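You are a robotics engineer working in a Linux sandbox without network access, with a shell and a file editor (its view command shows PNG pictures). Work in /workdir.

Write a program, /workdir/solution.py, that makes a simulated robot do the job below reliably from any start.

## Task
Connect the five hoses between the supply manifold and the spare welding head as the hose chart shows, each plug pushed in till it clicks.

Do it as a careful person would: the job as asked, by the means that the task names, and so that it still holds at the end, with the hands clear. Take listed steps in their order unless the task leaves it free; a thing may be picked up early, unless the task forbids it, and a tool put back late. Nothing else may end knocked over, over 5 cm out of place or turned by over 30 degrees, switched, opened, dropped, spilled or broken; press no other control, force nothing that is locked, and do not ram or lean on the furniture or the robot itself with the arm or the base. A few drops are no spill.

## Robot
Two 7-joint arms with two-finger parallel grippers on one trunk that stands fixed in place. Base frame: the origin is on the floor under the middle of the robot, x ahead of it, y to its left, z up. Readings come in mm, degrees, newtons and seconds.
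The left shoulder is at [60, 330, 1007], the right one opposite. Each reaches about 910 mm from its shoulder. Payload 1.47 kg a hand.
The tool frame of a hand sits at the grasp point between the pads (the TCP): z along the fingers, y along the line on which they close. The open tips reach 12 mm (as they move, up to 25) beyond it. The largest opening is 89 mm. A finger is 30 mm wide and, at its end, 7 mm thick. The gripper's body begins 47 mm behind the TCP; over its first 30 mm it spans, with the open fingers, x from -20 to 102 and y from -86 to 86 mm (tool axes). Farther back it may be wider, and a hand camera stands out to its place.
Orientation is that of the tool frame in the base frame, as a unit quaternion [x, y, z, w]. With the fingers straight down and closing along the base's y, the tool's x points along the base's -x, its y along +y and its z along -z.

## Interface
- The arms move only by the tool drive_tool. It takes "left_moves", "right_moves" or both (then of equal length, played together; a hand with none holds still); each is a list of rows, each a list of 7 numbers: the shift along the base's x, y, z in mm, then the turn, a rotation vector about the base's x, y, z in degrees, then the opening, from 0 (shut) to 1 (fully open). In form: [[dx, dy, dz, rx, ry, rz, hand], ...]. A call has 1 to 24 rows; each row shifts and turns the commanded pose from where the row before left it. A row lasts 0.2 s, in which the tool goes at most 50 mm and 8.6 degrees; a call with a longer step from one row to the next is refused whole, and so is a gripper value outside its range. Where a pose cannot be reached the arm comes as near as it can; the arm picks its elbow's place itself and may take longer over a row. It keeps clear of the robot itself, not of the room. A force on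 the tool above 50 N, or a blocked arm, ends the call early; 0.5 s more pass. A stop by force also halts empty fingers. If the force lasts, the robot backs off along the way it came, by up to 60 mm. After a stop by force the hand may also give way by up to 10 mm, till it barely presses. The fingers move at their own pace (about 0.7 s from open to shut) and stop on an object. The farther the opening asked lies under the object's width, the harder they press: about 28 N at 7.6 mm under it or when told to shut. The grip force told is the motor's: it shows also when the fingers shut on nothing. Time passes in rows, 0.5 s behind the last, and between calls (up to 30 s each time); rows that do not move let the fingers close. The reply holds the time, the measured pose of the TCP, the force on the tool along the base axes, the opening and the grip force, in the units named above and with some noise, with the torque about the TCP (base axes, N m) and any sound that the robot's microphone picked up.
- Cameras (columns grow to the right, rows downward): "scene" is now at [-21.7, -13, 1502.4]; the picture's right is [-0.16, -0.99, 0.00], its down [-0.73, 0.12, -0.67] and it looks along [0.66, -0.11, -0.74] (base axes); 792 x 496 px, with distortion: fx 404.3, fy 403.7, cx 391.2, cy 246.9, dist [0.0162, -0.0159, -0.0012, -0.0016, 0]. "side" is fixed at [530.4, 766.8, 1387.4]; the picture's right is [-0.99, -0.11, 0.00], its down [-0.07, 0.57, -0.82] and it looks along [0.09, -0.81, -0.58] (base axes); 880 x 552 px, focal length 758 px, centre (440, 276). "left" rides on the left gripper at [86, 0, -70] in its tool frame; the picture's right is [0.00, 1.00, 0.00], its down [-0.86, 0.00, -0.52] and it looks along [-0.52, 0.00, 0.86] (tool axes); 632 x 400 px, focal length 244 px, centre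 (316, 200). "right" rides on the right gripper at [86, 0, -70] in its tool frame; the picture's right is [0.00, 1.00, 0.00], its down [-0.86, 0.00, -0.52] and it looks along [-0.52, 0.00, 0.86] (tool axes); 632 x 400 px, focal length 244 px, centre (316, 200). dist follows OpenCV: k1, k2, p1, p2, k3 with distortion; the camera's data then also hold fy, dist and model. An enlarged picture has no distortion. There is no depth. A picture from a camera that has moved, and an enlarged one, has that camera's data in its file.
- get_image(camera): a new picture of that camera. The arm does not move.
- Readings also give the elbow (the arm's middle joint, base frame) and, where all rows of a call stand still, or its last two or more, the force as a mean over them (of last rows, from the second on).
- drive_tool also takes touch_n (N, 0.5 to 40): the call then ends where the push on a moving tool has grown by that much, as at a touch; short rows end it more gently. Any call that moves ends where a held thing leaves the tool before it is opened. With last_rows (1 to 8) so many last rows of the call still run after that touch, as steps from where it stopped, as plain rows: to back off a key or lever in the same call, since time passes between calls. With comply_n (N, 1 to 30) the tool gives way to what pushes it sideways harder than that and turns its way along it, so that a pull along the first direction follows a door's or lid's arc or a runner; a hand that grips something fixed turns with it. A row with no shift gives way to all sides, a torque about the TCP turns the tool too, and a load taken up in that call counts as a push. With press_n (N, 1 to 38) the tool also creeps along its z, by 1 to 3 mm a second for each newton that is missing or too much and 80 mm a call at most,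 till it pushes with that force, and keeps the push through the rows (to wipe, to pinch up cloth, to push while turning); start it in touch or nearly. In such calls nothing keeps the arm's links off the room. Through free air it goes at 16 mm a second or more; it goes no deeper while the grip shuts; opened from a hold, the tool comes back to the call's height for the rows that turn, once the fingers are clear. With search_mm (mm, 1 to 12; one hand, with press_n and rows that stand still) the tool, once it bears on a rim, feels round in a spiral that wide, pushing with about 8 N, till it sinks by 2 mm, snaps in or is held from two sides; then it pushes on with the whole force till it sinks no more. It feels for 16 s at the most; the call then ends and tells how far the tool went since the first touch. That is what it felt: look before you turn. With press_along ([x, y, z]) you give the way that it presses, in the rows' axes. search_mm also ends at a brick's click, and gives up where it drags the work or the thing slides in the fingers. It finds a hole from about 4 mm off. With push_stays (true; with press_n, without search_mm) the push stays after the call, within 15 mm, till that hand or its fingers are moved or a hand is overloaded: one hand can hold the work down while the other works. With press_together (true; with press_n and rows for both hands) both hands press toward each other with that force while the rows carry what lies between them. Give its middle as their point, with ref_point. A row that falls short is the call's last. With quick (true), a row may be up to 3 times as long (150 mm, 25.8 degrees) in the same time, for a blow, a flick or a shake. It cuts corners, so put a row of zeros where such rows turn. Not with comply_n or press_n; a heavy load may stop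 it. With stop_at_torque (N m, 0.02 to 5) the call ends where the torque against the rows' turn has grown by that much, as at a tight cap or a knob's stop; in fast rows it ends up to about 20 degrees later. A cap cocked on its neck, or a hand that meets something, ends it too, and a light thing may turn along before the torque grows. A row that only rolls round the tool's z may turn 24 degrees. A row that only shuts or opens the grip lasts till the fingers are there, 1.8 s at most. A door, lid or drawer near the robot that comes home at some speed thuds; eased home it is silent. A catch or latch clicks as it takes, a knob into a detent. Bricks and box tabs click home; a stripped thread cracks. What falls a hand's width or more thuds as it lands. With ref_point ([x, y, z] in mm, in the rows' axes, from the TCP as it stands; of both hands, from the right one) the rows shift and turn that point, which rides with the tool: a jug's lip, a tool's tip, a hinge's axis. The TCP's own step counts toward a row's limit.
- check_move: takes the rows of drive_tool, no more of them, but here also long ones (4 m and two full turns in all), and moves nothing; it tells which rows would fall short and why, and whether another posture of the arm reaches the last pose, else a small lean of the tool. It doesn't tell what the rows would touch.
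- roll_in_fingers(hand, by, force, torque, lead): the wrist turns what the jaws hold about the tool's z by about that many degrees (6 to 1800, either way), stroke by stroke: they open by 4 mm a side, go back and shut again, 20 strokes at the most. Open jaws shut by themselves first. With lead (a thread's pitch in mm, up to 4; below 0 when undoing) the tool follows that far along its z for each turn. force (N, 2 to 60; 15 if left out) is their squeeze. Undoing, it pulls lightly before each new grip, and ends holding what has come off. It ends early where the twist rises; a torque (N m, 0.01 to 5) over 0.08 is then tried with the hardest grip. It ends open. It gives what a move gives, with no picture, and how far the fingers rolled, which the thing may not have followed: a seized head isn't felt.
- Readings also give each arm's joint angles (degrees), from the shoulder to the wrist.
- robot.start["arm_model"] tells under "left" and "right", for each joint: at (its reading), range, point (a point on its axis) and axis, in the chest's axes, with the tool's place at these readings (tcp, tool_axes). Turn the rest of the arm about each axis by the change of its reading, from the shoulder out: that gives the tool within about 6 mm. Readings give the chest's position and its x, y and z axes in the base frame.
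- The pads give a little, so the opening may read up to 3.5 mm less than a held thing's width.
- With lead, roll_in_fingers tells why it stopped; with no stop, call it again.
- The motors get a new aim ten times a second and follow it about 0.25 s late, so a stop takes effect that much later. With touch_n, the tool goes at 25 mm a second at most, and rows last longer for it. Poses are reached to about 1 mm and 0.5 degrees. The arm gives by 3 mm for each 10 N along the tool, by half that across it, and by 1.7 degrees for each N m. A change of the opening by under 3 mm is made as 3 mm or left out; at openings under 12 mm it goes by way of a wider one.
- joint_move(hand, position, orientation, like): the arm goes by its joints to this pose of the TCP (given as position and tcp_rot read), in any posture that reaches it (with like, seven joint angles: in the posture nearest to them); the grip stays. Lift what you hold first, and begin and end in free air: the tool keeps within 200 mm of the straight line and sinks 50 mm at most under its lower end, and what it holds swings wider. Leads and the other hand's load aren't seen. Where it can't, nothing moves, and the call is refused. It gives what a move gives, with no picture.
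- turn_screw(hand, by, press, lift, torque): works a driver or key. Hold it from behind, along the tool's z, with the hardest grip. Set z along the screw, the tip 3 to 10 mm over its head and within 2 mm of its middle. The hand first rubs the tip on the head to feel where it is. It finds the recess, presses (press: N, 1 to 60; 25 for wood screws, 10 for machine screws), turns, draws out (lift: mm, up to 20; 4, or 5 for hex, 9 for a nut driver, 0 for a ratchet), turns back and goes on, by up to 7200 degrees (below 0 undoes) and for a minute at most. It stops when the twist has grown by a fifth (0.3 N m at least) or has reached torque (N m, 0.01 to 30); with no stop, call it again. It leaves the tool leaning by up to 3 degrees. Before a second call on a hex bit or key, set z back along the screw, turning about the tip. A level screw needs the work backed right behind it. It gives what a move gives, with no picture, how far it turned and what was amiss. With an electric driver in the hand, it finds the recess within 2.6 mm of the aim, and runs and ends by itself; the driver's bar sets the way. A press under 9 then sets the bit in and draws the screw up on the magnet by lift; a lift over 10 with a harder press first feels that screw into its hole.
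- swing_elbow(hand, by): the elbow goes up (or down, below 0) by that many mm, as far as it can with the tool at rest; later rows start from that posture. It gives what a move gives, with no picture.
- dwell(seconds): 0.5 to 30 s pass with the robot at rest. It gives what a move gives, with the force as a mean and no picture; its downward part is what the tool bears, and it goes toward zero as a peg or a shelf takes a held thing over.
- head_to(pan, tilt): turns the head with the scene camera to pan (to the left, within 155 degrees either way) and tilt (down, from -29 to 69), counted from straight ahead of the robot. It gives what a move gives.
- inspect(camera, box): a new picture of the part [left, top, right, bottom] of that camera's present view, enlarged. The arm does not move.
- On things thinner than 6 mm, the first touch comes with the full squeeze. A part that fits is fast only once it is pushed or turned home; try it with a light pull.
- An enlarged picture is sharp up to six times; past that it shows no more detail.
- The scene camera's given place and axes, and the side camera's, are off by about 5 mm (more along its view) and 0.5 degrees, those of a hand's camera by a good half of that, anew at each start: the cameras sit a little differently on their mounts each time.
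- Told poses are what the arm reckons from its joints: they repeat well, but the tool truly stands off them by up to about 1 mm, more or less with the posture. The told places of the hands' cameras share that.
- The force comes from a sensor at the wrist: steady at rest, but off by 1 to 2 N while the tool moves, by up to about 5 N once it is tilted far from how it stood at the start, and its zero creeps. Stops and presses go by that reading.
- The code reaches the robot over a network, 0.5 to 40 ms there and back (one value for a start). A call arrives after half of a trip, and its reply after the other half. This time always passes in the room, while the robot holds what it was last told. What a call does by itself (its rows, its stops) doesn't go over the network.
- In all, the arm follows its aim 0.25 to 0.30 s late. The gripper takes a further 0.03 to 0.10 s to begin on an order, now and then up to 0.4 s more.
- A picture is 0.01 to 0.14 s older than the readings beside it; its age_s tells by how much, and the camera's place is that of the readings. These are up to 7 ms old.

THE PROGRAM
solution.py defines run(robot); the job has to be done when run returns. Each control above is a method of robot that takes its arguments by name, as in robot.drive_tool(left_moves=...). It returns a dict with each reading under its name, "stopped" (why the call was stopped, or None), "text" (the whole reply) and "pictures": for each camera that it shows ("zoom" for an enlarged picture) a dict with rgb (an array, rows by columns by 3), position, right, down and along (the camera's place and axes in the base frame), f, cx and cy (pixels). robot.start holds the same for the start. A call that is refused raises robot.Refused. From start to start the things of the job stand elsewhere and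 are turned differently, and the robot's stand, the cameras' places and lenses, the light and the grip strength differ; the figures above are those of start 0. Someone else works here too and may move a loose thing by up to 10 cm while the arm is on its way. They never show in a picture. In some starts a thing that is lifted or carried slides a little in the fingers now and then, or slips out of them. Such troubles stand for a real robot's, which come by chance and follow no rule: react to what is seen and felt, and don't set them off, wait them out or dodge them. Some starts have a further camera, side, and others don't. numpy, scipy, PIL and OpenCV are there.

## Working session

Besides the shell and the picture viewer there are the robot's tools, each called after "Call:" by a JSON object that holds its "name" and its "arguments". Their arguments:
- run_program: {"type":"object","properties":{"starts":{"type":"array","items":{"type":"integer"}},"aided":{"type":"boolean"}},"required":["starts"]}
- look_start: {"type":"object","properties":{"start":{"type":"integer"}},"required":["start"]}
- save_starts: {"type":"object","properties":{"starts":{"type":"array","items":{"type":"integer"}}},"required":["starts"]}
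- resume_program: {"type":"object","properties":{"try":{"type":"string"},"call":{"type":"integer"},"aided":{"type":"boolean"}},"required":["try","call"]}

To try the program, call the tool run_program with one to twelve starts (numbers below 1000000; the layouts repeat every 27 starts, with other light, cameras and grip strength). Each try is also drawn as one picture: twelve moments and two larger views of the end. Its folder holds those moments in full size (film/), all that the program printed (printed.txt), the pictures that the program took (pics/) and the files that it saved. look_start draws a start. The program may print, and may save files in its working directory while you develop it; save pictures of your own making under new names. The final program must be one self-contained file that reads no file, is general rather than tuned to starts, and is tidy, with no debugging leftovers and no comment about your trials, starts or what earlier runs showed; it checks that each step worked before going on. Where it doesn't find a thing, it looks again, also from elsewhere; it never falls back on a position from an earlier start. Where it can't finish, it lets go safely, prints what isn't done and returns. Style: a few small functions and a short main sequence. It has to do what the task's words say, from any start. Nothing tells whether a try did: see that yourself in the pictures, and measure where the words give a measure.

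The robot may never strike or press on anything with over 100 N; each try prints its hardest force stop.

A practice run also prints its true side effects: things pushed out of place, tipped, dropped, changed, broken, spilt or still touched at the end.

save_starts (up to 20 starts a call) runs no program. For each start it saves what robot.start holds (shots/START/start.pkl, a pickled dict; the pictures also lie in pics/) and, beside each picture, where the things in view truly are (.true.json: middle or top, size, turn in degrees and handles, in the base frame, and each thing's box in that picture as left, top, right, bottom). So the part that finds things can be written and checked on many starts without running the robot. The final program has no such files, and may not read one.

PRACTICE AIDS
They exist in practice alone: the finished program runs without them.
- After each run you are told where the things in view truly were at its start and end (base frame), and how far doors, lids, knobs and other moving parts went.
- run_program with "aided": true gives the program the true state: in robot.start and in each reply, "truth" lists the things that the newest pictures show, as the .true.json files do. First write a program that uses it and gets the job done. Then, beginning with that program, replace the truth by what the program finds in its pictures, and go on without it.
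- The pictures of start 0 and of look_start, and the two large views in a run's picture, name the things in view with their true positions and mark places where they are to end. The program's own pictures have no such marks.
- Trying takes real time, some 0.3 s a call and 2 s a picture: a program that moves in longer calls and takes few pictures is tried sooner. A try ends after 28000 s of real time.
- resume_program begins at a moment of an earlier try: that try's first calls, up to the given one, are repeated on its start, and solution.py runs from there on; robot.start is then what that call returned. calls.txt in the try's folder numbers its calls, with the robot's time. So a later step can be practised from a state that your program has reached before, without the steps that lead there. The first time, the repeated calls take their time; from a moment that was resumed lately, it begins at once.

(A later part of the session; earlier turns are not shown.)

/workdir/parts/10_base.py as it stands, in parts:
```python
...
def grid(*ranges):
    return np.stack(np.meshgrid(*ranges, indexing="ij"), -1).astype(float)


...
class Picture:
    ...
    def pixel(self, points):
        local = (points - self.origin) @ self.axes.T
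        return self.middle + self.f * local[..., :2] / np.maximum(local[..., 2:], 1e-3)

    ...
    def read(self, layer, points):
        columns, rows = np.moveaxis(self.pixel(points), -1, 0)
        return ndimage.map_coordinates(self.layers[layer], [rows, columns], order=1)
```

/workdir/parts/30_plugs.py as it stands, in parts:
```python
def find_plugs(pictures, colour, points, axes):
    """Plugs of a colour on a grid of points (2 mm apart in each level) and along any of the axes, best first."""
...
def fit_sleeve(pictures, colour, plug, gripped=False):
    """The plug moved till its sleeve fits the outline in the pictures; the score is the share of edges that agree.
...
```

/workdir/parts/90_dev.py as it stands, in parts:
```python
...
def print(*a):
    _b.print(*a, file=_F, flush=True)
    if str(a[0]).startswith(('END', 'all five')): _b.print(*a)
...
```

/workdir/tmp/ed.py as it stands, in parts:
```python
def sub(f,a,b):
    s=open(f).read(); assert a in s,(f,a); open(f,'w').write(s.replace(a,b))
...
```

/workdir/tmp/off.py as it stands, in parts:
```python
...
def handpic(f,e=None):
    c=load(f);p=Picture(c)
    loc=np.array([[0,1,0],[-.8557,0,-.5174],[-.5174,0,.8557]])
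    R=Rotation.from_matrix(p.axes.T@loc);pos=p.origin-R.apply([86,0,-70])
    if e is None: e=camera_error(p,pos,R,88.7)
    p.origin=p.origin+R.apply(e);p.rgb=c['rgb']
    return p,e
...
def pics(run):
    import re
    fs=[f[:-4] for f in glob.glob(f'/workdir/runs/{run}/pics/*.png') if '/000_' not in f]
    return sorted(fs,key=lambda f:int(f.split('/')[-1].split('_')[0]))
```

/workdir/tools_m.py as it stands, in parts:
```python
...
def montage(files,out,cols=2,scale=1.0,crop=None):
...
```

```bash
cd /workdir && cat parts/60_steps.py parts/90_dev.py build.sh
```

```text
# ---------------------------------------------------------------- steps

def scene_pictures(robot, boxes, shifts):
    return [Picture(robot.inspect(camera="scene", box=box)["pictures"]["zoom"], shift) for box, shift in zip(boxes, shifts)]


def look_down(arm, camera, points=None):
    """Put the hand camera at a place, looking straight down past the open fingers, and take a picture."""
    rotation, arm.opening = tool(0, 30), FULL_OPEN
    arm.move(camera - rotation.apply(CAMERA_MOUNT), rotation, slack=np.inf)
    return arm.look(points)


def measure_block(arm, scene):
    """Calibrate the hand camera on the fingers and find the ports on this hand's side; None if they are not seen."""
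    rough = find_row(scene, arm.side)
    for x, y in ((600, 200), (640, 280), (560, 120)):
        picture = look_down(arm, np.array([x, y * arm.side, PORT_Z + 230]))
        arm.camera_error = camera_error(picture, arm.position, arm.rotation, arm.gap)
        rough = find_row([picture], arm.side) if rough is None else rough
        if rough is None:
            continue
        pictures = [look_down(arm, rough + [-105, aside, 175], level_patch(rough, 40, 125, 5)) for aside in (-50, 50)]
        block, rough = fit_ports(pictures, rough), None
        if block is not None:
            return block
    return None


def confirm_spot(bench, arm, spot):
    """Look at a spot from straight above; returns the best grip that this hand has near it."""
    centre = np.r_[spot.tips[:2], TABLE_Z]
    picture = look_down(arm, np.array([max(centre[0], 560), centre[1], TABLE_Z + 250]))
    near = [seen for seen in bench.spots([picture], spot.colour, level_patch(centre, 150, 200))
            if seen.hand == spot.hand and seen.cost < spot.cost + 6]
    if not near:
        raise Setback(f"no place to grip the {spot.colour} hose where it was seen")
    return min(near, key=lambda seen: seen.cost + np.linalg.norm(seen.tips - spot.tips) / 50)


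def measure_plug(arm, colour, poses, space, axes):
    """Find the plug nearest to the middle of a grid of space, along one of the axes, from two poses of the hand."""
    arm.opening, pictures = FULL_OPEN, []
    low, high = space.min((0, 1, 2)), space.max((0, 1, 2))
    for pose in poses:
        arm.move(*pose, slack=np.inf)
        pictures.append(arm.look(grid(*zip(low - [20, 20, 0], high + [20, 20, 0]))))
    plugs = find_plugs(pictures, colour, space, axes)
    if plugs:
        plug = fit_sleeve(pictures, colour, min(plugs, key=lambda plug: np.linalg.norm(plug.centre - (low + high) / 2)))
        if plug.score >= 0.5:
            return plug
    raise Setback(f"the {colour} plug is not where it should be")


def lower_fingers(arm, tips, rotation):
    """Bring the half open fingers down to a place, or onto the table if they meet it there."""
    position = tcp(tips, rotation)
    arm.opening = GRIP_OPEN
    arm.move(np.r_[position[:2], TABLE_Z + 130], rotation)
    arm.move(position + 45 * Z, rotation, step=20, touch_n=7)
    way = position + 4 * Z - arm.position
    arm.shift(np.r_[np.tile(way / 12, (12, 1)), np.tile(-0.7 * Z, (12, 1))], touch_n=4)
    if arm.position[2] > position[2] + 4.5:
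        raise Setback(f"something lies under the {arm.name} hand")


def take_lying_plug(arm, spot):
    rough = spot.plug
    across = np.cross(Z, rough.axis)
    across *= np.sign(across @ (SHOULDER[arm.name] - rough.centre))
    poses = [(tcp(spot.tips, spot.rotation) + 115 * Z - 30 * rough.axis + aside * across, spot.rotation) for aside in (100, 0)]
    space = rough.centre + grid(np.arange(-30, 31, 2), np.arange(-30, 31, 2), np.arange(-3, 37, 3))
    angles = grid(np.arange(-15, 46, 15), bearing(rough.axis) + np.arange(-15, 16, 7.5)).reshape(-1, 2)
    plug = measure_plug(arm, spot.colour, poses, space, Rotation.from_euler("yz", angles, degrees=True).apply(X))
    lying = plug._replace(centre=np.r_[plug.centre[:2], max(plug.centre[2] - 3, TABLE_Z + SLEEVE_WIDTH / 2)])
    lower_fingers(arm, *sleeve_grip(lying, np.degrees(np.arcsin(spot.rotation.apply(X)[2]))))
    arm.hold(plug, spot.colour)


def take_lying_hose(arm, spot):
    lower_fingers(arm, spot.tips, spot.rotation)
    arm.move(arm.position - 9 * abs(spot.rotation.apply(Y)[2]) * Z)  # the lower finger of a leaning hand rises as it shuts
    arm.grip(0)
    if not 3.5 < arm.gap < 8:
        raise Setback(f"the fingers closed to {arm.gap} mm instead of on the {spot.colour} hose")


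def reach_port(arm, tips, rotation):
    """Put the half open fingers round a plug that sticks in its port."""
    arm.opening = GRIP_OPEN
    arm.move(tcp(tips, rotation) + 70 * Z, rotation, step=25)
    arm.move(tcp(tips, rotation), step=8, touch_n=7)


def unplug(arm, spot):
    reach_port(arm, spot.tips, spot.rotation)
    arm.hold(spot.plug, spot.colour)
    arm.move(arm.position - 35 * spot.plug.axis, step=3)


def lift(arm):
    """Raise what the hand holds from the table, away from the blocks."""
    x, y, z = arm.position
    arm.carry(np.array([min(x, 680), y, z + 25]))
    arm.carry(np.array([np.clip(x, 560, 610), y, 980]))


def take_hanging_plug(arm, colour, centre):
    """Look down on the plug that hangs near a place, first widely and then closely, and grip it from the side."""
    way = heading(-80 * arm.side)
    view = tool(bearing(-way), -35)
    axes = Rotation.from_euler("yz", grid([90, 75, 55], np.arange(0, 360, 45)).reshape(-1, 2), degrees=True).apply(X)
    for reach, step in ((90, 4), (20, 2)):
        cameras = centre + (220 + reach) * unit(Z - way) + np.outer([55, -55], np.cross(way, Z)) * arm.side
        space = centre + grid(*[np.arange(-reach, reach + 1, 2)] * 2, np.arange(-reach, reach + 1, step))
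        plug = measure_plug(arm, colour, [(camera - view.apply(CAMERA_MOUNT), view) for camera in cameras], space, axes)
        centre = plug.centre
    upright = Rotation.align_vectors([plug.axis, way], [X, -Z], weights=[np.inf, 1])[0]
    tips, rotation = sleeve_grip(Plug(-2 * Z, X, 1), TILTS[0])
    position, rotation = tcp(centre + upright.apply(tips), upright * rotation), upright * rotation
    arm.opening = 45
    arm.move(position - 80 * rotation.apply(Z), rotation)
    arm.move(position, rotation, step=10, touch_n=7)
    arm.hold(plug, colour)


def share_hose(holder, taker, colour, behind):
    """Hoist the hose till its far end hangs free, and take that with the other hand."""
    holder.carry(np.array([590, 40 * holder.side, HOIST_Z - 0.7 * behind]), tool(-45 * holder.side, 75))
    take_hanging_plug(taker, colour, np.r_[holder.position[:2], holder.position[2] - HANGING_LENGTH + behind])
    if holder.plug is None:
        carry({arm: (np.array([600, 110 * arm.side, 880]), tool(60 * arm.side)) for arm in (holder, taker)})
        holder.withdraw()
        holder.park()
        share_hose(taker, holder, colour, 0)


def carry_to_ports(bench, arms, colour):
    """Lower the hose over the others, with the plugs ending just before their ports."""
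    for back, rise in ((100, 170), (25, 40), (20, 0)):
        ports = {arm: bench.port(colour, arm.name) for arm in arms}
        carry({arm: port_pose(mouth - back * axis + rise * Z, axis, arm.plug) for arm, (mouth, axis) in ports.items()})


def recheck_plug(arm, colour):
    """Where the plug sits in the fingers now, in the tool's axes."""
    was = to_base(arm.plug, arm.position, arm.rotation)
    seen = fit_sleeve([arm.look(level_patch(was.centre, 26, 26))], colour, was, gripped=True)
    if seen.score < 0.5 or arm.gap < 11:
        raise Setback(f"the {colour} plug is not seen in the fingers")
    return to_tool(seen, arm.position, arm.rotation)


def enter_port(arm, colour, mouth, axis):
    """Feel the tip of the held plug into its port."""
    for _ in range(3):
        arm.plug = recheck_plug(arm, colour)
        position, rotation = port_pose(mouth, axis, arm.plug)
        arm.move(position - 6 * axis, rotation, step=5)
        arm.move(position - 2 * axis, rotation, step=2)
        arm.shift(np.tile(axis, (14, 1)), touch_n=9)
        if (arm.position - position) @ axis < 3.5:
            arm.shift(np.zeros((2, 3)), press_n=12, search_mm=5, press_along=axis.tolist())
        offset = arm.position - position
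        if offset @ axis > 3.5 and np.linalg.norm(np.cross(offset, axis)) < 7:
            return
        arm.move(arm.position - 20 * axis, step=5)
    raise Setback(f"the {colour} plug does not find its port")


def push_home(arm, axis):
    """Push the plug on and tell whether it clicked. The push leans upwards since the wrist bends down under it."""
    replies = [arm.shift(np.zeros((rows, 3)), press_n=force, press_along=unit(axis + 0.3 * Z).tolist())
               for rows, force in ((10, 30), (5, 1))]
    return "snap" in replies[0]["text"]


def seat_plugs(bench, arm, colours):
    """Look at these ports from above, note which are filled, and push in the plugs that stand out."""
    block = bench.blocks[arm.name]
    for last_look in (False, False, True):
        picture = look_down(arm, block.mouths[2] - 30 * block.axis + 200 * Z, level_patch(block.mouths[2] - 20 * X, 35, 115, 5))
        gaps = {colour: seat_gap(picture, colour, *bench.port(colour, arm.name)) for colour in colours}
        bench.filled -= {(colour, arm.name) for colour in colours}
        bench.filled |= {(colour, arm.name) for colour in colours if gaps[colour] is not None}
        loose = [colour for colour in colours if (gaps[colour] or 0) > (2.7 if last_look else 1.5)]
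        if last_look or not loose:
            arm.park()
            return loose
        for colour in loose:
            mouth, axis = bench.port(colour, arm.name)
            reach_port(arm, mouth - (gaps[colour] + SLEEVE_LENGTH + 17) * axis - 9 * Z, tool(bearing(axis), TILTS[0]))
            arm.grip(0)
            if arm.gap > 7:
                push_home(arm, axis)
            arm.withdraw()


def let_go(arms):
    """Lay down along the table what the hands hold, and park them."""
    laden = [arm for arm in arms if arm.opening == 0 and arm.gap > 3 and arm.position[2] > TABLE_Z + 45]
    if laden:
        with suppress(Setback):
            carry({arm: (np.r_[min(arm.position[0], 640), arm.position[1:]], None) for arm in laden})
            for height in (870, TABLE_Z + 45):
                carry({arm: (np.array([610, 240 / len(laden) * arm.side, height]), tool(60 * arm.side)) for arm in laden})
    for arm in arms:
        with suppress(Setback):
            if arm.opening < FULL_OPEN:
                arm.withdraw()
            arm.park()


def connect_hose(bench, arms, spot):
    """Take a hose up at a spot and put its loose plugs into their ports."""
    holder, colour = arms[spot.hand], spot.colour
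    bench.tried.append(spot)
    if (colour, spot.hand) in bench.filled:
        unplug(holder, spot)
        bench.filled.remove((colour, spot.hand))
    else:
        spot = bench.tried[-1] = confirm_spot(bench, holder, spot)
        (take_lying_plug if spot.plug else take_lying_hose)(holder, spot)
    lift(holder)
    working = [arms[side] for side in bench.open_sides(colour)]
    for taker in set(working) - {holder}:
        share_hose(holder, taker, colour, spot.behind)
    carry_to_ports(bench, working, colour)
    silent = []
    for arm in working:
        mouth, axis = bench.port(colour, arm.name)
        enter_port(arm, colour, mouth, axis)
        if not push_home(arm, axis):
            silent.append(arm)
        bench.filled.add((colour, arm.name))
        arm.withdraw()
        arm.park()
    bench.tried = [earlier for earlier in bench.tried if earlier.colour != colour]
    for arm in silent:
        seat_plugs(bench, arm, [colour])


def run(robot):
    arms = {hand: Arm(robot, hand) for hand in SIDE}
    for arm in arms.values():
        arm.park()
    robot.head_to(pan=0, tilt=50)
    view = Picture(robot.get_image(camera="scene")["pictures"]["scene"])
    boxes = [view.box(level_patch(np.array([660, 260 * side, TABLE_Z]), 220, 320, 20)) for side in SIDE.values()]
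    scene = scene_pictures(robot, boxes, [0, 0])
    blocks, shifts = {}, []
    for hand, arm in arms.items():
        blocks[hand] = measure_block(arm, scene)
        arm.park()
        if blocks[hand] is None:
            print(f"not done: no hose is connected, since the ports on the {hand} are not seen")
            return
        seen = fit_ports(scene, blocks[hand].mouths[2])
        shifts.append(0 if seen is None else blocks[hand].mouths[2] - seen.mouths[2])
    bench = Bench(blocks)
    for _ in range(MAX_TRIES):
        try:
            scene = scene_pictures(robot, boxes, shifts)
            spot = bench.best_spot(scene)
            if spot is not None:
                connect_hose(bench, arms, spot)
            elif not any([seat_plugs(bench, arm, CHART) for arm in arms.values()]) and len(bench.filled) == 2 * len(CHART):
                print("all five hoses are connected")
                return
        except (Setback, robot.Refused) as setback:
            print("setback:", setback)
            let_go(arms.values())
    for colour in CHART:
        for side in bench.open_sides(colour):
            print(f"not done: {colour} hose to {CHART[colour][side]}")


# ======== dev logging ========
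import time as _time, builtins as _b
np.set_printoptions(precision=2, suppress=True, linewidth=200)
_T0 = _time.time(); _N = [0]; _CLK = [0]; _P = [0]; _F = open('log.txt', 'w'); _TR = [[]]
def print(*a):
    _b.print(*a, file=_F, flush=True)
    if str(a[0]).startswith(('END', 'all five')): _b.print(*a)
def _fmt(v):
    if isinstance(v, Plug): return 'Plug(%s yaw%.1f pitch%.1f %.2f)' % (v.centre.round(1), bearing(v.axis), np.degrees(np.arcsin(v.axis[2])), v.score)
    if isinstance(v, Spot): return 'Spot(%.1f %s %s->%s %s az%.0f tilt%.0f %s)' % (v.cost, v.colour, v.hand, 'HOSE%.0f' % v.behind if v.behind else 'plug', v.tips[:2].round(), bearing(v.rotation.apply(X)), np.degrees(np.arccos(min(1, -v.rotation.apply(Z)[2]))), _fmt(v.plug))
    if isinstance(v, Block): return 'Block(%s yaw %.2f)' % (v.mouths[2], bearing(v.axis))
    if isinstance(v, Rotation): return 'az%.0f' % bearing(v.apply(X))
    if isinstance(v, (list, tuple)): return '[' + ', '.join(map(_fmt, v)) + ']'
    return str(v)
def _log(*a): print('  #%d t%.0f' % (_N[0], _CLK[0]), *a)
def _wrap(owner, name):
    f = getattr(owner, name) if owner else globals()[name]
    def g(*a, **k):
        r = f(*a, **k); extra = ''
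        if name == 'fit_sleeve' and _TR[0]:
            t = min(_TR[0], key=lambda t: np.linalg.norm(np.array(t['centre']) - r.centre))
            extra = 'ERR %s tilt %s' % ((r.centre + 6 * r.axis - t['centre']).round(1), t.get('tilt'))
        _log(name, '->', _fmt(r), extra); return r
    setattr(owner, name, g) if owner else globals().__setitem__(name, g)
for _n in 'camera_error fit_ports confirm_spot fit_sleeve recheck_plug push_home seat_gap'.split(): _wrap(None, _n)
_wrap(Bench, 'best_spot')
class _Robot:
    def __init__(s, r): s.r = r; s.start = r.start
    def __getattr__(s, n):
        if n == 'Refused': return s.r.Refused
        def f(**k):
            try: r = getattr(s.r, n)(**k)
            except s.r.Refused as e:
                _log('REFUSED', n, e); raise
            _N[0] += 1; _CLK[0] = r.get('clock', _CLK[0])
            extra = [l[:110].replace('the force on the tool changed by as much as was asked','TOUCH') for l in r['text'].split('\n') if l and not l.startswith(('left_', 'right_', 'chest', 'head pan', 'clock', 'left joints', 'right joints'))]
            if any('heard' in e and 'snap' not in e for e in extra): _log('SOUND', extra)
            if n == 'drive_tool':
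              for h in [h for h in SIDE if h + '_moves' in k]:
                rows = np.array(k[h + '_moves'])
                print('      .%d t%.0f %s n%d d%s %s-> %s F%s gap%.1f q%s %s' % (_N[0], _CLK[0], h[0], len(rows), rows[:, :3].sum(0).round(1), 'T%s ' % k['touch_n'] if 'touch_n' in k else 'P%s ' % k['press_n'] if 'press_n' in k else '',
                      r[h + '_position'], r[h + '_contact_force'], r[h + '_finger_gap'], np.round(r[h + '_joint angles']).astype(int).tolist(), extra or ''))
            elif n == 'joint_move':
                print('      .%d t%.0f joint_move %s q%s %s' % (_N[0], _CLK[0], k['hand'], np.round(r[k['hand'] + '_joint angles']).astype(int).tolist(), extra or ''))
            else:
                _TR[0] = [t for t in r.get('truth', []) if t['name'].endswith('plug')]
                T = [(t['name'][0], t['centre'], t.get('tilt')) for t in _TR[0] if abs(t['centre'][2] - 747) > 3 and not (t['centre'][0] == 718 and t['centre'][2] == 798)]
                print('      .%d %s %s' % (_N[0], n, k.get('camera')), 'p%d' % _P[0] if n in ('inspect', 'get_image') else '', T or '')
                _P[0] += n in ('inspect', 'get_image')
            return r
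        return f
_run = run
def run(robot):
    _run(_Robot(robot)); print('END calls', _N[0], 'clock', _CLK[0], 'real', round(_time.time() - _T0))
#!/bin/bash
cd /workdir
if [ "$1" = final ]; then cat parts/[0-8]*.py > solution.py; else cat parts/[0-9]*.py > solution.py; fi
python3 -m py_compile solution.py && wc -l solution.py
```

View /workdir/start0/pics/000_scene.png

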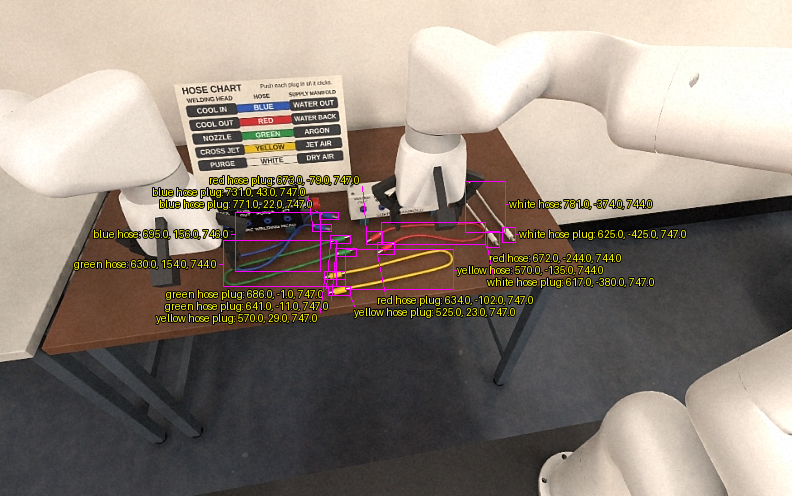

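```bash
cd /workdir && ls; ls tries 2>/dev/null | tail -20; cat tmp/ed.py tmp/ov.sh tmp/hang.py tmp/exp3.py tmp/survey.py tmp/cover.py tmp/off.py; nproc; free -g
```

```text
__pycache__
build.sh
exp.py
explib.py
geo.py
old
parts
pics
runs
shots
solution.py
start0
tmp
tools_m.py
def sub(f,a,b):
    s=open(f).read(); assert a in s,(f,a); open(f,'w').write(s.replace(a,b))
B='parts/10_base.py';P='parts/20_ports.py';G='parts/30_plugs.py';A='parts/40_arm.py';C='parts/50_cell.py';S='parts/60_steps.py';D='parts/90_dev.py'
#!/bin/bash
# overview of a run log
grep -v '^      \.' runs/$1/log.txt | grep -v 'camera_error\|fit_ports\|recheck_plug\|not done\|push_home -> True' | sed -e 's/pitch0.0 //; s/ 747\. *\]/]/; s/the commanded pose.*//; s/the force on the tool changed by as much as was asked/TOUCH/; s/stops so far.*//; s/ Plug(\[.*)))*$//; s/fit_sleeve -> Plug/fit/; s/_spot -> Spot//' | awk -v all=$2 '/ fit\(/{ if (!all && $0 ~ /ERR \[ *-?[0-2]\.[0-9]* +-?[0-2]\.[0-9]* +-?[0-2]\./) next } {print}' | cut -c1-150
import sys,re,ast
import numpy as np
for run in sys.argv[1:]:
    L=open(f'runs/{run}/log.txt').read().split('\n');pos={};row=None;print('==',run)
    for l in L:
        m=re.search(r'\.(\d+) t\d+ ([lr]) n.*?-> (\[.*?\])',l)
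        if m: pos[m.group(2)]=np.array(ast.literal_eval(m.group(3)))
        m=re.search(r'(best|confirm)_spot -> Spot\(\S+ (\S+) \S+->(\S+)',l)
        if m: col,kind=m.group(2),m.group(3)
        m=re.search(r'\.(\d+) inspect (l|r)\w+ p(\d+) (\[.*)',l)
        if m and m.group(2) in pos:
            o='l' if m.group(2)=='r' else 'r'
            if o in pos and pos[o][2]>1250:
                T=sorted([t for t in ast.literal_eval(m.group(4)) if t[0]==col[0]],key=lambda t:t[1][2])
                if row is None: row=f'#{m.group(1)} p{m.group(3)} {col} {kind} {o} z{pos[o][2]:.0f}:'
                row+=' %s/%d'%(','.join('%d'%v for v in np.array(T[0][1])-pos[o]),T[0][2]) if T else ' ?'
        if row and 'fit_sleeve' in l: row+=' E'+re.sub(r' +',',',re.search(r'ERR \[ *(.*?) *\]',l).group(1)) if 'ERR' in l else ' fit'
        if row and (l.startswith('setback') or ' T7 ' in l): print(row,l[9:40] if l.startswith('setback') else '');row=None

import time as _t
def setup(robot):
    arms = {hand: Arm(robot, hand) for hand in SIDE}
    for arm in arms.values():
        arm.park()
    robot.head_to(pan=0, tilt=50)
    view = Picture(robot.get_image(camera="scene")["pictures"]["scene"])
    boxes = [view.box(level_patch(np.array([660, 260 * side, TABLE_Z]), 220, 320, 20)) for side in SIDE.values()]
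    scene = scene_pictures(robot, boxes, [0, 0])
    blocks, shifts = {}, []
    for hand, arm in arms.items():
        blocks[hand] = measure_block(arm, scene)
        arm.park()
        seen = fit_ports(scene, blocks[hand].mouths[2])
        shifts.append(0 if seen is None else blocks[hand].mouths[2] - seen.mouths[2])
    return arms, Bench(blocks), boxes, shifts
def run(robot):
    robot = _Robot(robot)
    arms, bench, boxes, shifts = setup(robot)
    scene = scene_pictures(robot, boxes, shifts)
    area = level_patch(np.array([660, 0, TABLE_Z]), 220, 560)
    spot = min((s for s in bench.spots(scene, 'yellow', area) if s.port and s.hand == 'right'), key=lambda s: s.cost)
    arm = arms['right']
    spot = confirm_spot(bench, arm, spot); held = take_plug(arm, spot)
    def snap(n=1, dt=0):
        for i in range(n):
            r = robot.get_image(camera='side')
            print('T', r.get('clock'), [(t['centre'], t.get('tilt'), t.get('turn')) for t in r['truth'] if t['name'] == 'yellow hose plug']); _t.sleep(dt)
    az = bearing(arm.rotation.apply(X))
    arm.carry(np.r_[arm.position[:2], 900]); snap()
    arm.carry(np.r_[600, -20, 1100], tool(45, 50), slack=np.inf); snap()
    arm.carry(np.r_[600, -20, 1250], tool(45, 80), slack=np.inf); snap()
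    arm.carry(np.r_[600, -20, 1350], tool(45, 90), slack=np.inf); snap()
    arm.carry(np.r_[600, -20, 1450], tool(45, 90), slack=np.inf); snap(8, 0.15)
    robot.dwell(seconds=8); snap(8, 0.15)
    robot.get_image(camera='scene')
    arm.move(np.r_[560, -20, 1450], tool(45, 90), step=20); snap(8, 0.15)
    robot.dwell(seconds=8); snap(8, 0.15)
    robot.get_image(camera='scene')
import sys,re;sys.path.insert(0,'/workdir/tmp')
from off import *
runs={int(r.split('start')[1]):r.split('/')[-1] for r in sorted(glob.glob('runs/02[345]_start*'))}
def shifts(run):
    L=open(f'runs/{run}/log.txt').read().split('\n')
    B=[np.array(re.search(r'\[(.*?)\]',l).group(1).split(),float) for l in L if 'fit_ports -> Block' in l]
    return [B[0]-B[1],B[2]-B[3]] if len(B)>=4 else [0,0]
def rect(f,d,Q):
    c=load(f);ax=np.array([c['right'],c['down'],c['along']]);o=np.array(c['position'])+d
    l=(Q-o)@ax.T;uv=(np.array([c['cx'],c['cy']])-.5+c['f']*l[...,:2]/l[...,2:]).astype(np.float32)
    return cv2.remap(cv2.GaussianBlur(np.asarray(c['rgb'])[...,::-1].copy(),(0,0),.6),uv[...,0],uv[...,1],cv2.INTER_LINEAR)
if __name__=='__main__':
    lo,hi=int(sys.argv[1]),int(sys.argv[2]);cols=3
    k=1900/cols/1040
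    P=grid(np.arange(930,420,-1/k),np.arange(520,-520,-1/k),[745])[:,:,0];h=P.shape[1]//2
    out=[]
    for s in range(lo,hi):
        fs=pics(runs[s]);sh=shifts(runs[s])
        im=np.hstack([rect(fs[9],sh[0],P[:,:h]),rect(fs[10],sh[1],P[:,h:])]);im=np.clip(im*1.25,0,255).astype(np.uint8)
        cv2.putText(im,str(s),(3,im.shape[0]-5),0,.6,(255,255,255),1,cv2.LINE_AA);out.append(im)
    out+=[out[0]*0]*(-len(out)%cols)
    cv2.imwrite('tmp/a.png',np.vstack([np.hstack(out[i:i+cols]) for i in range(0,len(out),cols)]))
import sys;sys.path.insert(0,'/workdir/tmp')
from survey import *
import time
def crossing(picture, lower, upper, points):
    """How clearly, and where, the upper hose interrupts the lower one on a grid of points (2 mm apart)."""
    near = ndimage.maximum_filter(picture.read(lower, points), 11)
    centres = points[(picture.read(upper, points) > 0.6) & (near > 0.6)]
    if not len(centres): return 0, None
    centres, ways = np.broadcast_arrays(centres[:, None], heading(np.arange(0, 180, 5)))
    line = around(centres, ways, grid(np.arange(-40, 41, 2), [0]))
    low, up = picture.read(lower, line), picture.read(upper, line)
    hidden = np.minimum(1, low + up)
    best=np.zeros(centres.shape[:2])
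    for r in (4,6,9,12):
        ends=np.minimum(low[...,20-r-5:20-r+1].mean(-1),low[...,20+r:20+r+6].mean(-1))
        best=np.maximum(best,ends*hidden[...,20-r:20+r+1].mean(-1)**2)
    return best.max(), centres[:,0][best.max(1).argmax()]
area = level_patch(np.array([660, 0, TABLE_Z+7]), 220, 560)
for s in range(27):
    fs=pics(runs[s]);sh=shifts(runs[s]); sc=[Picture(load(f),d) for f,d in zip(fs[9:11],sh)]
    t=time.time();o=[]
    for a in CHART:
        for b in CHART:
            if a!=b:
                v,p=max((crossing(p,a,b,area) for p in sc),key=lambda r:r[0])
                if v>0.35:o.append(f'{b}/{a} {v:.2f} {p[:2].astype(int)}')
    print(s,'; '.join(o),'t%.1f'%(time.time()-t))
import sys;sys.path.insert(0,'/workdir')
import glob,json
from geo import load
from tools_m import montage
for f in sorted(glob.glob('/workdir/parts/[0-8]*.py')): exec(compile(open(f).read(),f,'exec'))
PAL={'blue':(255,80,0),'green':(0,220,0),'red':(0,0,255),'yellow':(0,230,230),'white':(255,255,255)}
def paint(p):
    o=sum(p.layers[k][...,None]*np.array(v) for k,v in PAL.items())
    return np.clip(o,0,255).astype(np.uint8)
def truth(s):
    T=[]
    for f in glob.glob(f'/workdir/shots/{s}/pics/*.true.json'):
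        for t in json.load(open(f))['things']:
            if t['name'].endswith('plug') and (t['name'].split()[0],t['centre']) not in T: T.append((t['name'].split()[0],t['centre']))
    return T
def handpic(f,e=None):
    c=load(f);p=Picture(c)
    loc=np.array([[0,1,0],[-.8557,0,-.5174],[-.5174,0,.8557]])
    R=Rotation.from_matrix(p.axes.T@loc);pos=p.origin-R.apply([86,0,-70])
    if e is None: e=camera_error(p,pos,R,88.7)
    p.origin=p.origin+R.apply(e);p.rgb=c['rgb']
    return p,e
def rectify(p,P):
    return np.stack([p.read(k,P) for k in 'bgr'],-1).astype(np.uint8)
def drawplug(im,p,pl,col=(255,0,255),k=1):
    q=p.pixel(around(pl.centre,pl.axis,[(14,7),(-14,7),(-14,-7),(14,-7),(14,7),(14,0),(28,0)]))*k
    cv2.polylines(im,[(q*16).astype(np.int32)],False,col,1,cv2.LINE_AA,4)
    cv2.putText(im,'%.2f'%pl.score,tuple(int(v) for v in q[-1]),0,.4,(255,255,255))
def drawpath(im,p,P,col=(0,0,0)):
    cv2.polylines(im,[(p.pixel(P)*16).astype(np.int32)],False,col,1,cv2.LINE_AA,4)
def pics(run):
    import re
    fs=[f[:-4] for f in glob.glob(f'/workdir/runs/{run}/pics/*.png') if '/000_' not in f]
    return sorted(fs,key=lambda f:int(f.split('/')[-1].split('_')[0]))
2
               total        used        free      shared  buff/cache   available
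Mem:               3           0           3           0           0           3
Swap:              0           0           0
```

```bash
cd /workdir && python3 tmp/hang.py 027_start0 027_start5 027_start10 027_start13 | cut -c1-220; ls runs/027_start0/pics | head -30; cat geo.py | head -40; cat tools_m.py
```

```text
== 027_start0
#39 p12 blue HOSE132 l z1378: 74,8,-386/53 75,6,-385/53 the blue plug is not where it s
#70 p19 red plug r z1469: -7,-16,-553/24 -7,-16,-553/24 the red plug is not where it sh
#97 p24 blue HOSE116 l z1389: 29,-4,-381/42 30,-4,-381/42 E0.7,0.5,-1.2 29,-4,-381/42 29,-4,-381/42 E0.7,-1.6,-1.7 
#118 p28 blue HOSE116 r z1468: 15,-22,-513/54 15,-22,-513/54 E-0.5,-0.6,-1.2 15,-22,-513/54 15,-22,-513/54 the blue plug is not where it s
#150 p35 blue HOSE88 r z1408: -57,25,-440/53 -53,32,-439/53 E-1.8,-15.8,-10.8 -54,33,-439/54 -55,31,-439/54 the blue plug is not where it s
#186 p44 blue plug r z1470: -41,6,-512/53 -43,7,-513/53 the blue plug is not where it s
#214 p49 blue HOSE80 r z1412: -45,-26,-457/53 -48,-28,-456/54 the blue plug is not where it s
#246 p56 blue plug r z1470: -57,56,-516/42 -57,59,-516/42 the blue plug is not where it s
#274 p61 red HOSE112 r z1393: 19,19,-442/16 20,21,-442/16 E-2.2,-1.,-1.3 18,20,-441/16 18,20,-441/16 E-0.8,1.8,-1.2 
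#294 p65 red HOSE112 l z1473: -21,13,-557/25 -21,13,-557/24 E0.1,-2.5,-1.6 -21,13,-557/24 -21,13,-557/24 E1.1,-1.8,-0.9 
#341 p74 yellow HOSE112 r z1391: 32,24,-459/6 33,24,-458/6 E0.9,-2.3,-7.7 37,27,-458/7 36,26,-458/7 E0.3,1.7,-3.4 
#362 p78 yellow HOSE112 l z1472: -37,0,-564/3 -37,0,-564/3 E2.2,-1.5,-2.5 -37,0,-564/3 -37,0,-564/3 E1.8,-2.2,-3.6 
#430 p92 green plug l z1470: 9,28,-566/5 9,28,-566/5 E1.8,-1.5,-1.3 11,30,-566/5 18,33,-565/7 E2.8,10.3,-10.8 
#480 p101 green plug l z1469: 9,33,-563/9 10,26,-564/8 E2.1,6.4,-8.3 10,26,-564/9 13,30,-563/9 E2.,-0.1,-5.8 
#583 p119 white HOSE95 r z1402: 59,58,-267/3 54,53,-266/5 the white plug is not where it 
== 027_start5
#43 p14 red plug r z1469: -9,-18,-565/19 -9,-18,-565/19 E0.5,-3.6,-7.7 -10,-27,-564/19 -35,-2,-569/14 the red plug is not where it sh
#79 p23 blue plug l z1468: 3,26,-558/12 3,26,-557/12 E1.4,2.1,-1.8 7,27,-557/12 6,30,-557/13 E2.6,1.6,-4.3 
#129 p32 blue plug l z1470: 5,23,-558/12 5,23,-558/12 E1.3,1.5,-0.1 7,25,-557/12 5,26,-558/12 E2.3,-0.8,-1.3 
#175 p40 blue plug l z1469: 3,20,-558/12 3,20,-558/12 E1.2,2.6,-2.9 3,20,-558/12 4,22,-558/12 E1.5,3.1,-6.7 
#224 p49 blue plug l z1470: 4,19,-558/12 4,19,-558/12 E1.9,2.4,-1.8 4,19,-558/12 5,21,-557/12 E1.5,2.2,-4.5 
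#292 p63 yellow plug r z1471: 8,-30,-562/5 8,-30,-562/5 E-0.9,1.,-1.6 8,-30,-562/5 3,-20,-561/4 the yellow plug is not where it
#324 p70 yellow HOSE64 r z1427: 27,17,-504/5 29,17,-505/4 E0.,-2.9,-5.5 30,19,-504/5 27,17,-505/5 E1.1,4.9,5. 
#344 p74 yellow HOSE64 l z1467: -36,3,-560/5 -36,3,-560/5 E0.7,1.5,-3.2 -36,3,-560/5 -36,3,-560/5 E0.1,0.4,-2.9 
#395 p85 red plug r z1472: -7,-15,-567/19 -7,-15,-567/19 E-0.,-2.5,-3.9 -11,-39,-564/20 -36,3,-572/13 the red plug is not where it sh
#430 p94 red plug r z1472: -41,16,-564/14 -41,16,-564/14 E0.2,-0.9,-2. -41,16,-564/14 -41,16,-564/14 E0.2,-0.3,-1.6 
#482 p105 green plug l z1470: -26,-10,-563/5 -25,-11,-563/5 E1.,3.6,-4.4 -25,-11,-563/5 -25,-10,-563/5 E0.9,0.5,-3.9 
#551 p122 green plug l z1471: -49,-23,-577/7 -48,-23,-577/8 E2.,2.3,-2.3 -33,-12,-579/6 -33,-12,-579/6 E0.5,0.3,-2.2 
== 027_start10
#43 p14 blue plug l z1469: 4,31,-563/5 4,31,-563/5 E-2.,-0.1,0.4 4,31,-563/5 -1,27,-564/4 E-3.1,-7.4,2.6 
#84 p23 red plug r z1470: 9,-28,-564/5 8,-28,-565/5 E1.6,1.4,-0.2 6,-35,-564/5 -2,-24,-566/4 the red plug is not where it sh
#120 p32 red plug r z1468: -43,-2,-559/5 -43,-2,-559/5 E2.3,-1.3,-4. -43,-2,-559/5 -43,-2,-559/5 E2.5,-0.7,-4.9 
#187 p46 blue plug l z1472: 4,29,-562/5 4,29,-562/5 E-1.7,-0.2,-0.8 4,29,-562/5 -3,19,-563/3 the blue plug is not where it s
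#222 p55 yellow plug r z1469: 8,-30,-562/5 8,-30,-562/5 E2.,4.6,2.2 8,-30,-562/5 2,-22,-560/5 the yellow plug is not where it
#255 p62 yellow HOSE56 r z1430: 20,16,54/170 20,16,54/170 the yellow plug is not where it
#283 p67 yellow HOSE70 r z1421: 29,36,65/153 29,36,66/153 the yellow plug is not where it
#310 p72 yellow HOSE146 r z1370: 21,45,-429/6 21,45,-428/6 E1.9,-0.9,-5.8 21,45,-429/6 21,45,-429/6 E1.2,1.5,-2.4 
#330 p76 yellow HOSE146 l z1468: -46,18,-561/5 -46,18,-561/5 E-2.1,0.3,-2.4 -46,18,-561/5 -46,18,-561/5 E-1.,1.6,-5.3 
#386 p86 yellow plug l z1470: -41,17,-563/5 -41,16,-563/5 the yellow plug is not where it
#417 p93 blue plug l z1473: -21,37,-547/4 -19,32,-546/5 E-2.6,12.8,-5.6 -15,35,-547/5 -15,41,-546/5 E-1.1,-3.9,2.3 
#492 p109 green plug r z1468: -32,5,-569/5 -32,5,-569/5 E2.3,-1.9,-1.7 -32,5,-569/5 -32,5,-569/5 E2.4,0.1,-3.6 
#544 p120 white plug r z1469: -31,7,-566/5 -31,7,-566/5 E1.9,0.5,-1.5 -31,7,-566/5 -31,7,-566/5 E1.7,0.5,-1.1 
== 027_start13
#43 p14 red plug r z1470: 10,-28,-561/5 10,-28,-561/5 E1.,0.,0.2 8,-33,-560/5 22,-34,-560/7 E-1.7,-17.,-18.1 
#91 p23 red plug r z1470: 7,-30,-560/5 7,-30,-560/5 E0.3,1.9,1. 6,-36,-561/5 -3,-22,-562/3 the red plug is not where it sh
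#126 p32 blue plug l z1471: 7,29,-563/5 7,29,-563/5 E1.9,-0.4,-2.4 7,29,-563/5 2,23,-561/5 E4.7,1.5,-2.9 
#180 p43 red plug r z1469: -33,4,-559/5 -33,4,-559/5 E0.9,-0.2,-0.1 -33,4,-559/5 -33,4,-559/5 E0.9,1.,-2.3 
#229 p52 yellow HOSE90 r z1406: 36,20,-481/6 31,5,-482/4 the yellow plug is not where it
#261 p59 yellow plug r z1468: 12,-35,-563/5 13,-35,-563/5 E0.7,-3.4,-2.8 14,-45,-561/6 8,-27,-562/5 the yellow plug is not where it
#292 p66 yellow HOSE132 r z1375: 36,26,-439/5 36,26,-439/5 E1.2,-1.8,-3.5 36,25,-439/5 36,25,-439/5 E0.7,1.3,-2.8 
#312 p70 yellow HOSE132 l z1472: -35,20,-563/8 -41,7,-562/9 E2.4,-7.3,6.4 -41,7,-562/9 -41,7,-562/9 E1.,0.4,-4.2 
#418 p100 yellow plug l z1470: -40,15,-563/8 -38,2,-562/8 E-2.,16.8,-11.2 -38,3,-563/8 -38,3,-563/8 E1.5,-0.6,-3.4 
#483 p112 green HOSE81 l z1412: -9,-36,-489/5 -8,-35,-489/5 E1.2,0.1,-3.9 -7,-33,-489/5 -6,-34,-490/5 E1.,0.9,-4.5 
#504 p116 green HOSE81 r z1472: -38,-8,-566/20 -30,-16,-567/19 E-0.1,-8.5,-9.5 -41,-23,-565/20 -37,-24,-565/19 E-0.2,-0.9,-7.2 
000_left.json
000_left.png
000_right.json
000_right.png
000_scene.json
000_scene.png
000_side.json
000_side.png
008_scene.json
008_scene.png
009_zoom.json
009_zoom.png
010_zoom.json
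010_zoom.png
012_left.json
012_left.png
014_zoom.json
014_zoom.png
017_zoom.json
017_zoom.png
022_right.json
022_right.png
024_zoom.json
024_zoom.png
026_zoom.json
026_zoom.png
030_zoom.json
030_zoom.png
031_zoom.json
031_zoom.png
import numpy as np, json, cv2
def load(path):
    c=json.load(open(path+'.json'))
    c={k:(np.array(v) if isinstance(v,list) else v) for k,v in c.items()}
    c['rgb']=cv2.imread(path+'.png')[:,:,::-1].copy()
    return c
def ray(c,u,v):
    d=c['along']+c['right']*(u-c['cx'])/c['f']+c['down']*(v-c['cy'])/c.get('fy',c['f'])
    return d/np.linalg.norm(d)
def proj(c,P):
    d=np.asarray(P,float)-c['position']
    z=d@c['along']
    return np.stack([c['cx']+c['f']*(d@c['right'])/z,c['cy']+c.get('fy',c['f'])*(d@c['down'])/z],-1)
def tri(obs):
    A=np.zeros((3,3));b=np.zeros(3)
    for c,u,v in obs:
        d=ray(c,u,v);M=np.eye(3)-np.outer(d,d);A+=M;b+=M@c['position']
    P=np.linalg.solve(A,b)
    return P,[np.round(proj(c,P)-(u,v),1) for c,u,v in obs]
def onz(c,u,v,z):
    d=ray(c,u,v);return c['position']+d*(z-c['position'][2])/d[2]
import cv2,numpy as np
def montage(files,out,cols=2,scale=1.0,crop=None):
    ims=[cv2.imread(f) if isinstance(f,str) else f for f in files]
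    if crop: ims=[i[crop[1]:crop[3],crop[0]:crop[2]] for i in ims]
    if scale!=1: ims=[cv2.resize(i,None,fx=scale,fy=scale,interpolation=cv2.INTER_AREA if scale<1 else cv2.INTER_CUBIC) for i in ims]
    h=max(i.shape[0] for i in ims);w=max(i.shape[1] for i in ims)
    rows=(len(ims)+cols-1)//cols
    M=np.zeros((rows*h,cols*w,3),np.uint8)
    for k,i in enumerate(ims):
        M[k//cols*h:k//cols*h+i.shape[0],k%cols*w:k%cols*w+i.shape[1]]=i
    cv2.imwrite(out,M)
```

```bash
cd /workdir && cat > tmp/airset.py <<'EOF'
import sys,re,ast;sys.path.insert(0,'/workdir/tmp')
from off import *
def airset(run):
    L=open(f'runs/{run}/log.txt').read().split('\n');pos={};out=[];pend=[];err={};k=0
    for l in L:
        m=re.search(r'camera_error -> \[(.*?)\]',l)
        if m: err[last]=np.array(m.group(1).split(),float)
        m=re.search(r'\.(\d+) t\d+ ([lr]) n.*?-> (\[.*?\])',l)
        if m: pos[m.group(2)]=np.array(ast.literal_eval(m.group(3)));last=m.group(2)
        m=re.search(r'(best|confirm)_spot -> Spot\(\S+ (\S+) \S+->(\S+)',l)
        if m: col,kind=m.group(2),m.group(3)
        m=re.search(r'\.(\d+) inspect (l|r)\w+ p(\d+) (\[.*)',l)
        if m and m.group(2) in pos:
            h=m.group(2);o='l' if h=='r' else 'r'
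            if o in pos and pos[o][2]>1250:
                T=sorted([t for t in ast.literal_eval(m.group(4)) if t[0]==col[0]],key=lambda t:t[1][2])
                pend.append((f'runs/{run}/pics/{int(m.group(1)):03d}_zoom',T[0] if T else None))
                if len(pend)==2:
                    if pend[1][1] and pend[1][1][1][2]<1100: out.append(dict(files=[p[0] for p in pend],truth=[p[1] for p in pend],colour=col,err=err[h],holder=pos[o],hand=h))
                    pend=[]
    return out
def getpics(d): return [handpic(f,d['err'])[0] for f in d['files']]
EOF
cat > tmp/t1.py <<'EOF'
exec(open('tmp/airset.py').read())
D=sum([airset(f'027_start{s}') for s in (0,5,10,13)],[])
print(len(D))
axes = Rotation.from_euler("yz", grid([90, 72, 54,36,18], np.arange(0, 360, 30)).reshape(-1, 2), degrees=True).apply(X)
tiles=[]
for d in D:
    t=np.array(d['truth'][1][1],float)
    if np.abs(np.array(d['truth'][0][1])-t).max()>3: continue
    P=getpics(d);c=d['colour']
    space=t+grid(*[np.arange(-40,41,2)]*2,np.arange(-40,41,4))
    blob = np.min([ndimage.gaussian_filter(p.read(c, space), 2.2, axes=(0, 1)) for p in P], 0)
    pl=find_plugs(P,c,space,axes)
    o='%s %s tilt%d blob%.2f '%(d['files'][0][9:-5].replace('/pics',''),c,d['truth'][1][2],blob.max())
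    if pl:
        f=fit_sleeve(P,c,pl[0]); o+='s%.2f fit%.2f E%s'%(pl[0].score,f.score,(f.centre+6*f.axis-t).round(1))
    if not pl or pl[0].score<0.85 or f.score<0.65:
        print(o)
        for p in P:
            u,v=p.pixel(t).astype(int);r=int(40*p.f/np.linalg.norm(t-p.origin))
            for im in (p.rgb[...,::-1],(p.layers[c][...,None]*[0,255,0]+p.layers['metal'][...,None]*[255,0,255]).astype(np.uint8)):
                im=cv2.getRectSubPix(np.ascontiguousarray(im),(2*r,2*r),(float(u),float(v)));tiles.append(cv2.resize(im,(150,150)))
montage(tiles[:96],'tmp/a.png',12)
EOF
time python3 tmp/t1.py
```

```text
89Traceback (most recent call last):
  File "/workdir/tmp/t1.py", line 9, in <module>
    P=getpics(d);c=d['colour']
  File "<string>", line 22, in getpics
  File "/workdir/tmp/off.py", line 17, in handpic
    c=load(f);p=Picture(c)
  File "/workdir/geo.py", line 3, in load
    c=json.load(open(path+'.json'))
                ~~~~^^^^^^^^^^^^^^
FileNotFoundError: [Errno 2] No such file or directory: 'runs/027_start0/pics/039_zoom.json'

real	0m0.765s
user	0m0.662s
sys	0m0.140s
```

```bash
cd /workdir && ls runs/027_start0/pics | grep png | sed -n 12,30p | tr '\n' ' '; grep -n 'inspect\|get_image' runs/027_start0/log.txt | head -20 | cut -c1-90; sed -n 30,45p runs/027_start0/calls.txt | cut -c1-100
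```

```text
024_zoom.png 026_zoom.png 030_zoom.png 031_zoom.png 033_left.png 049_zoom.png 052_zoom.png 068_zoom.png 069_zoom.png 071_right.png 074_zoom.png 076_zoom.png 091_zoom.png 093_zoom.png 108_zoom.png 109_zoom.png 111_left.png 124_zoom.png 127_zoom.png 6:      .6 get_image scene p0 
7:      .7 inspect scene p1 
8:      .8 inspect scene p2 
10:      .10 get_image left p3 
13:      .12 inspect left p4 
15:      .14 inspect left p5 
21:      .18 get_image right p6 
24:      .20 inspect right p7 
26:      .22 inspect right p8 
31:      .25 inspect scene p9 
32:      .26 inspect scene p10 
35:      .28 get_image left p11 
47:      .39 inspect right p12 [('b', [664.0, 47.0, 992.0], 53), ('b', [596.0, -82.0, 1420
49:      .41 inspect right p13 [('b', [665.0, 45.0, 993.0], 53), ('b', [595.0, -82.0, 1421
61:      .52 inspect scene p14 
62:      .53 inspect scene p15 
65:      .55 get_image right p16 
68:      .57 inspect right p17 
70:      .59 inspect right p18 
82:      .70 inspect left p19 [('r', [607.0, -23.0, 1474.0], 154), ('r', [582.0, -58.0, 91
30 41.6 s drive_tool
31 46.8 s drive_tool
32 47.5 s drive_tool
33 48.5 s drive_tool
34 50.0 s drive_tool
35 58.2 s drive_tool
36 68.3 s drive_tool
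37 76.1 s drive_tool
38 80.0 s drive_tool
39 80.0 s inspect
40 81.4 s drive_tool
41 81.4 s inspect
42 82.3 s drive_tool
43 92.5 s drive_tool
44 102.6 s drive_tool
45 106.0 s drive_tool
```

```bash
cd /workdir && python3 - <<'EOF'
exec(open('tmp/ed.py').read())
sub('tmp/airset.py',"f'runs/{run}/pics/{int(m.group(1)):03d}_zoom'","pics(run)[int(m.group(3))]")
EOF
time python3 tmp/t1.py
```

```text
89
runs/027_start0/091 red tilt24 blob0.89 s0.78 fit0.94 E[-1.2  1.  -1. ]
runs/027_start0/150 blue tilt54 blob0.83 s0.84 fit0.88 E[-0.9  0.7 -0. ]
runs/027_start0/154 blue tilt54 blob0.73 
runs/027_start0/190 blue tilt54 blob0.74 s0.74 fit0.75 E[ 3.7 -4.2 -6.1]
runs/027_start0/225 blue tilt53 blob0.77 
runs/027_start0/291 blue tilt42 blob0.74 
runs/027_start0/321 red tilt16 blob0.90 s0.83 fit0.94 E[-2.2 -1.  -1.3]
runs/027_start0/325 red tilt16 blob0.89 s0.83 fit0.96 E[-0.8  1.8 -1.2]
runs/027_start0/392 yellow tilt6 blob0.89 s0.80 fit0.88 E[ 1.  -2.2 -7.8]
runs/027_start0/396 yellow tilt7 blob0.88 s0.79 fit0.90 E[ 0.3  1.7 -3.5]
runs/027_start0/485 green tilt5 blob0.90 s0.84 fit0.75 E[ 2.2 -1.  -4.6]
runs/027_start5/055 red tilt19 blob0.90 s0.82 fit0.85 E[ 0.5 -3.5 -7.6]
runs/027_start5/106 blue tilt13 blob0.88 s0.81 fit0.94 E[ 2.8  1.8 -5. ]
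runs/027_start5/166 blue tilt12 blob0.88 s0.77 fit0.90 E[ 2.4 -0.7 -1.7]
runs/027_start5/214 blue tilt12 blob0.89 s0.81 fit0.90 E[ 0.9  3.  -1.7]
runs/027_start5/218 blue tilt12 blob0.89 s0.82 fit0.85 E[ 0.5  2.4 -1.6]
runs/027_start5/271 blue tilt12 blob0.89 s0.82 fit0.83 E[ 0.9  2.  -1.6]
runs/027_start5/339 yellow tilt5 blob0.88 s0.77 fit0.88 E[-0.9  1.1 -1.6]
runs/027_start5/373 yellow tilt4 blob0.88 s0.77 fit0.83 E[ 0.  -2.8 -5.4]
runs/027_start5/378 yellow tilt5 blob0.85 s0.78 fit0.90 E[1.1 4.9 5.1]
runs/027_start5/395 yellow tilt5 blob0.88 s0.80 fit0.92 E[ 0.8  1.6 -2.4]
runs/027_start5/399 yellow tilt5 blob0.88 s0.81 fit0.90 E[ 0.2  0.4 -0.6]
runs/027_start5/448 red tilt19 blob0.90 s0.82 fit0.94 E[-0.1 -2.4 -3.3]
runs/027_start5/485 red tilt14 blob0.90 s0.76 fit0.81 E[ 0.7 -2.  -6. ]
runs/027_start5/489 red tilt14 blob0.89 s0.80 fit0.90 E[ 0.7 -0.9 -4.8]
runs/027_start10/109 red tilt5 blob0.90 s0.84 fit0.79 E[ 1.5  1.6 -0.1]
runs/027_start10/264 yellow tilt5 blob0.86 s0.75 fit0.94 E[2.1 4.5 1.8]
runs/027_start10/359 yellow tilt6 blob0.88 s0.77 fit0.94 E[ 1.9 -0.9 -5.9]
runs/027_start10/363 yellow tilt6 blob0.87 s0.83 fit0.96 E[ 1.2  1.3 -0.7]
runs/027_start10/381 yellow tilt5 blob0.91 s0.82 fit0.96 E[-2.2  0.2 -2.5]
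runs/027_start10/385 yellow tilt5 blob0.90 s0.79 fit0.90 E[-0.9  1.5 -4.2]
runs/027_start10/440 yellow tilt5 blob0.91 
runs/027_start10/550 green tilt5 blob0.89 s0.82 fit0.90 E[ 2.2 -1.8 -2.2]
runs/027_start13/055 red tilt5 blob0.88 s0.79 fit0.85 E[0.9 0.  0.2]
runs/027_start13/116 red tilt5 blob0.88 s0.81 fit0.92 E[0.3 2.  1. ]
runs/027_start13/217 red tilt5 blob0.89 s0.84 fit0.92 E[ 0.9 -0.2  0.5]
runs/027_start13/306 yellow tilt5 blob0.87 s0.76 fit0.83 E[ 0.6 -3.4 -1.9]
runs/027_start13/339 yellow tilt5 blob0.87 s0.77 fit0.90 E[ 1.3 -1.8 -3.7]
runs/027_start13/343 yellow tilt5 blob0.87 s0.74 fit0.85 E[ 0.7  1.2 -2.8]
runs/027_start13/475 yellow tilt8 blob0.89 s0.82 fit0.92 E[ 1.5 -0.6 -3.4]
real	0m10.365s
user	0m10.069s
sys	0m0.230s
```

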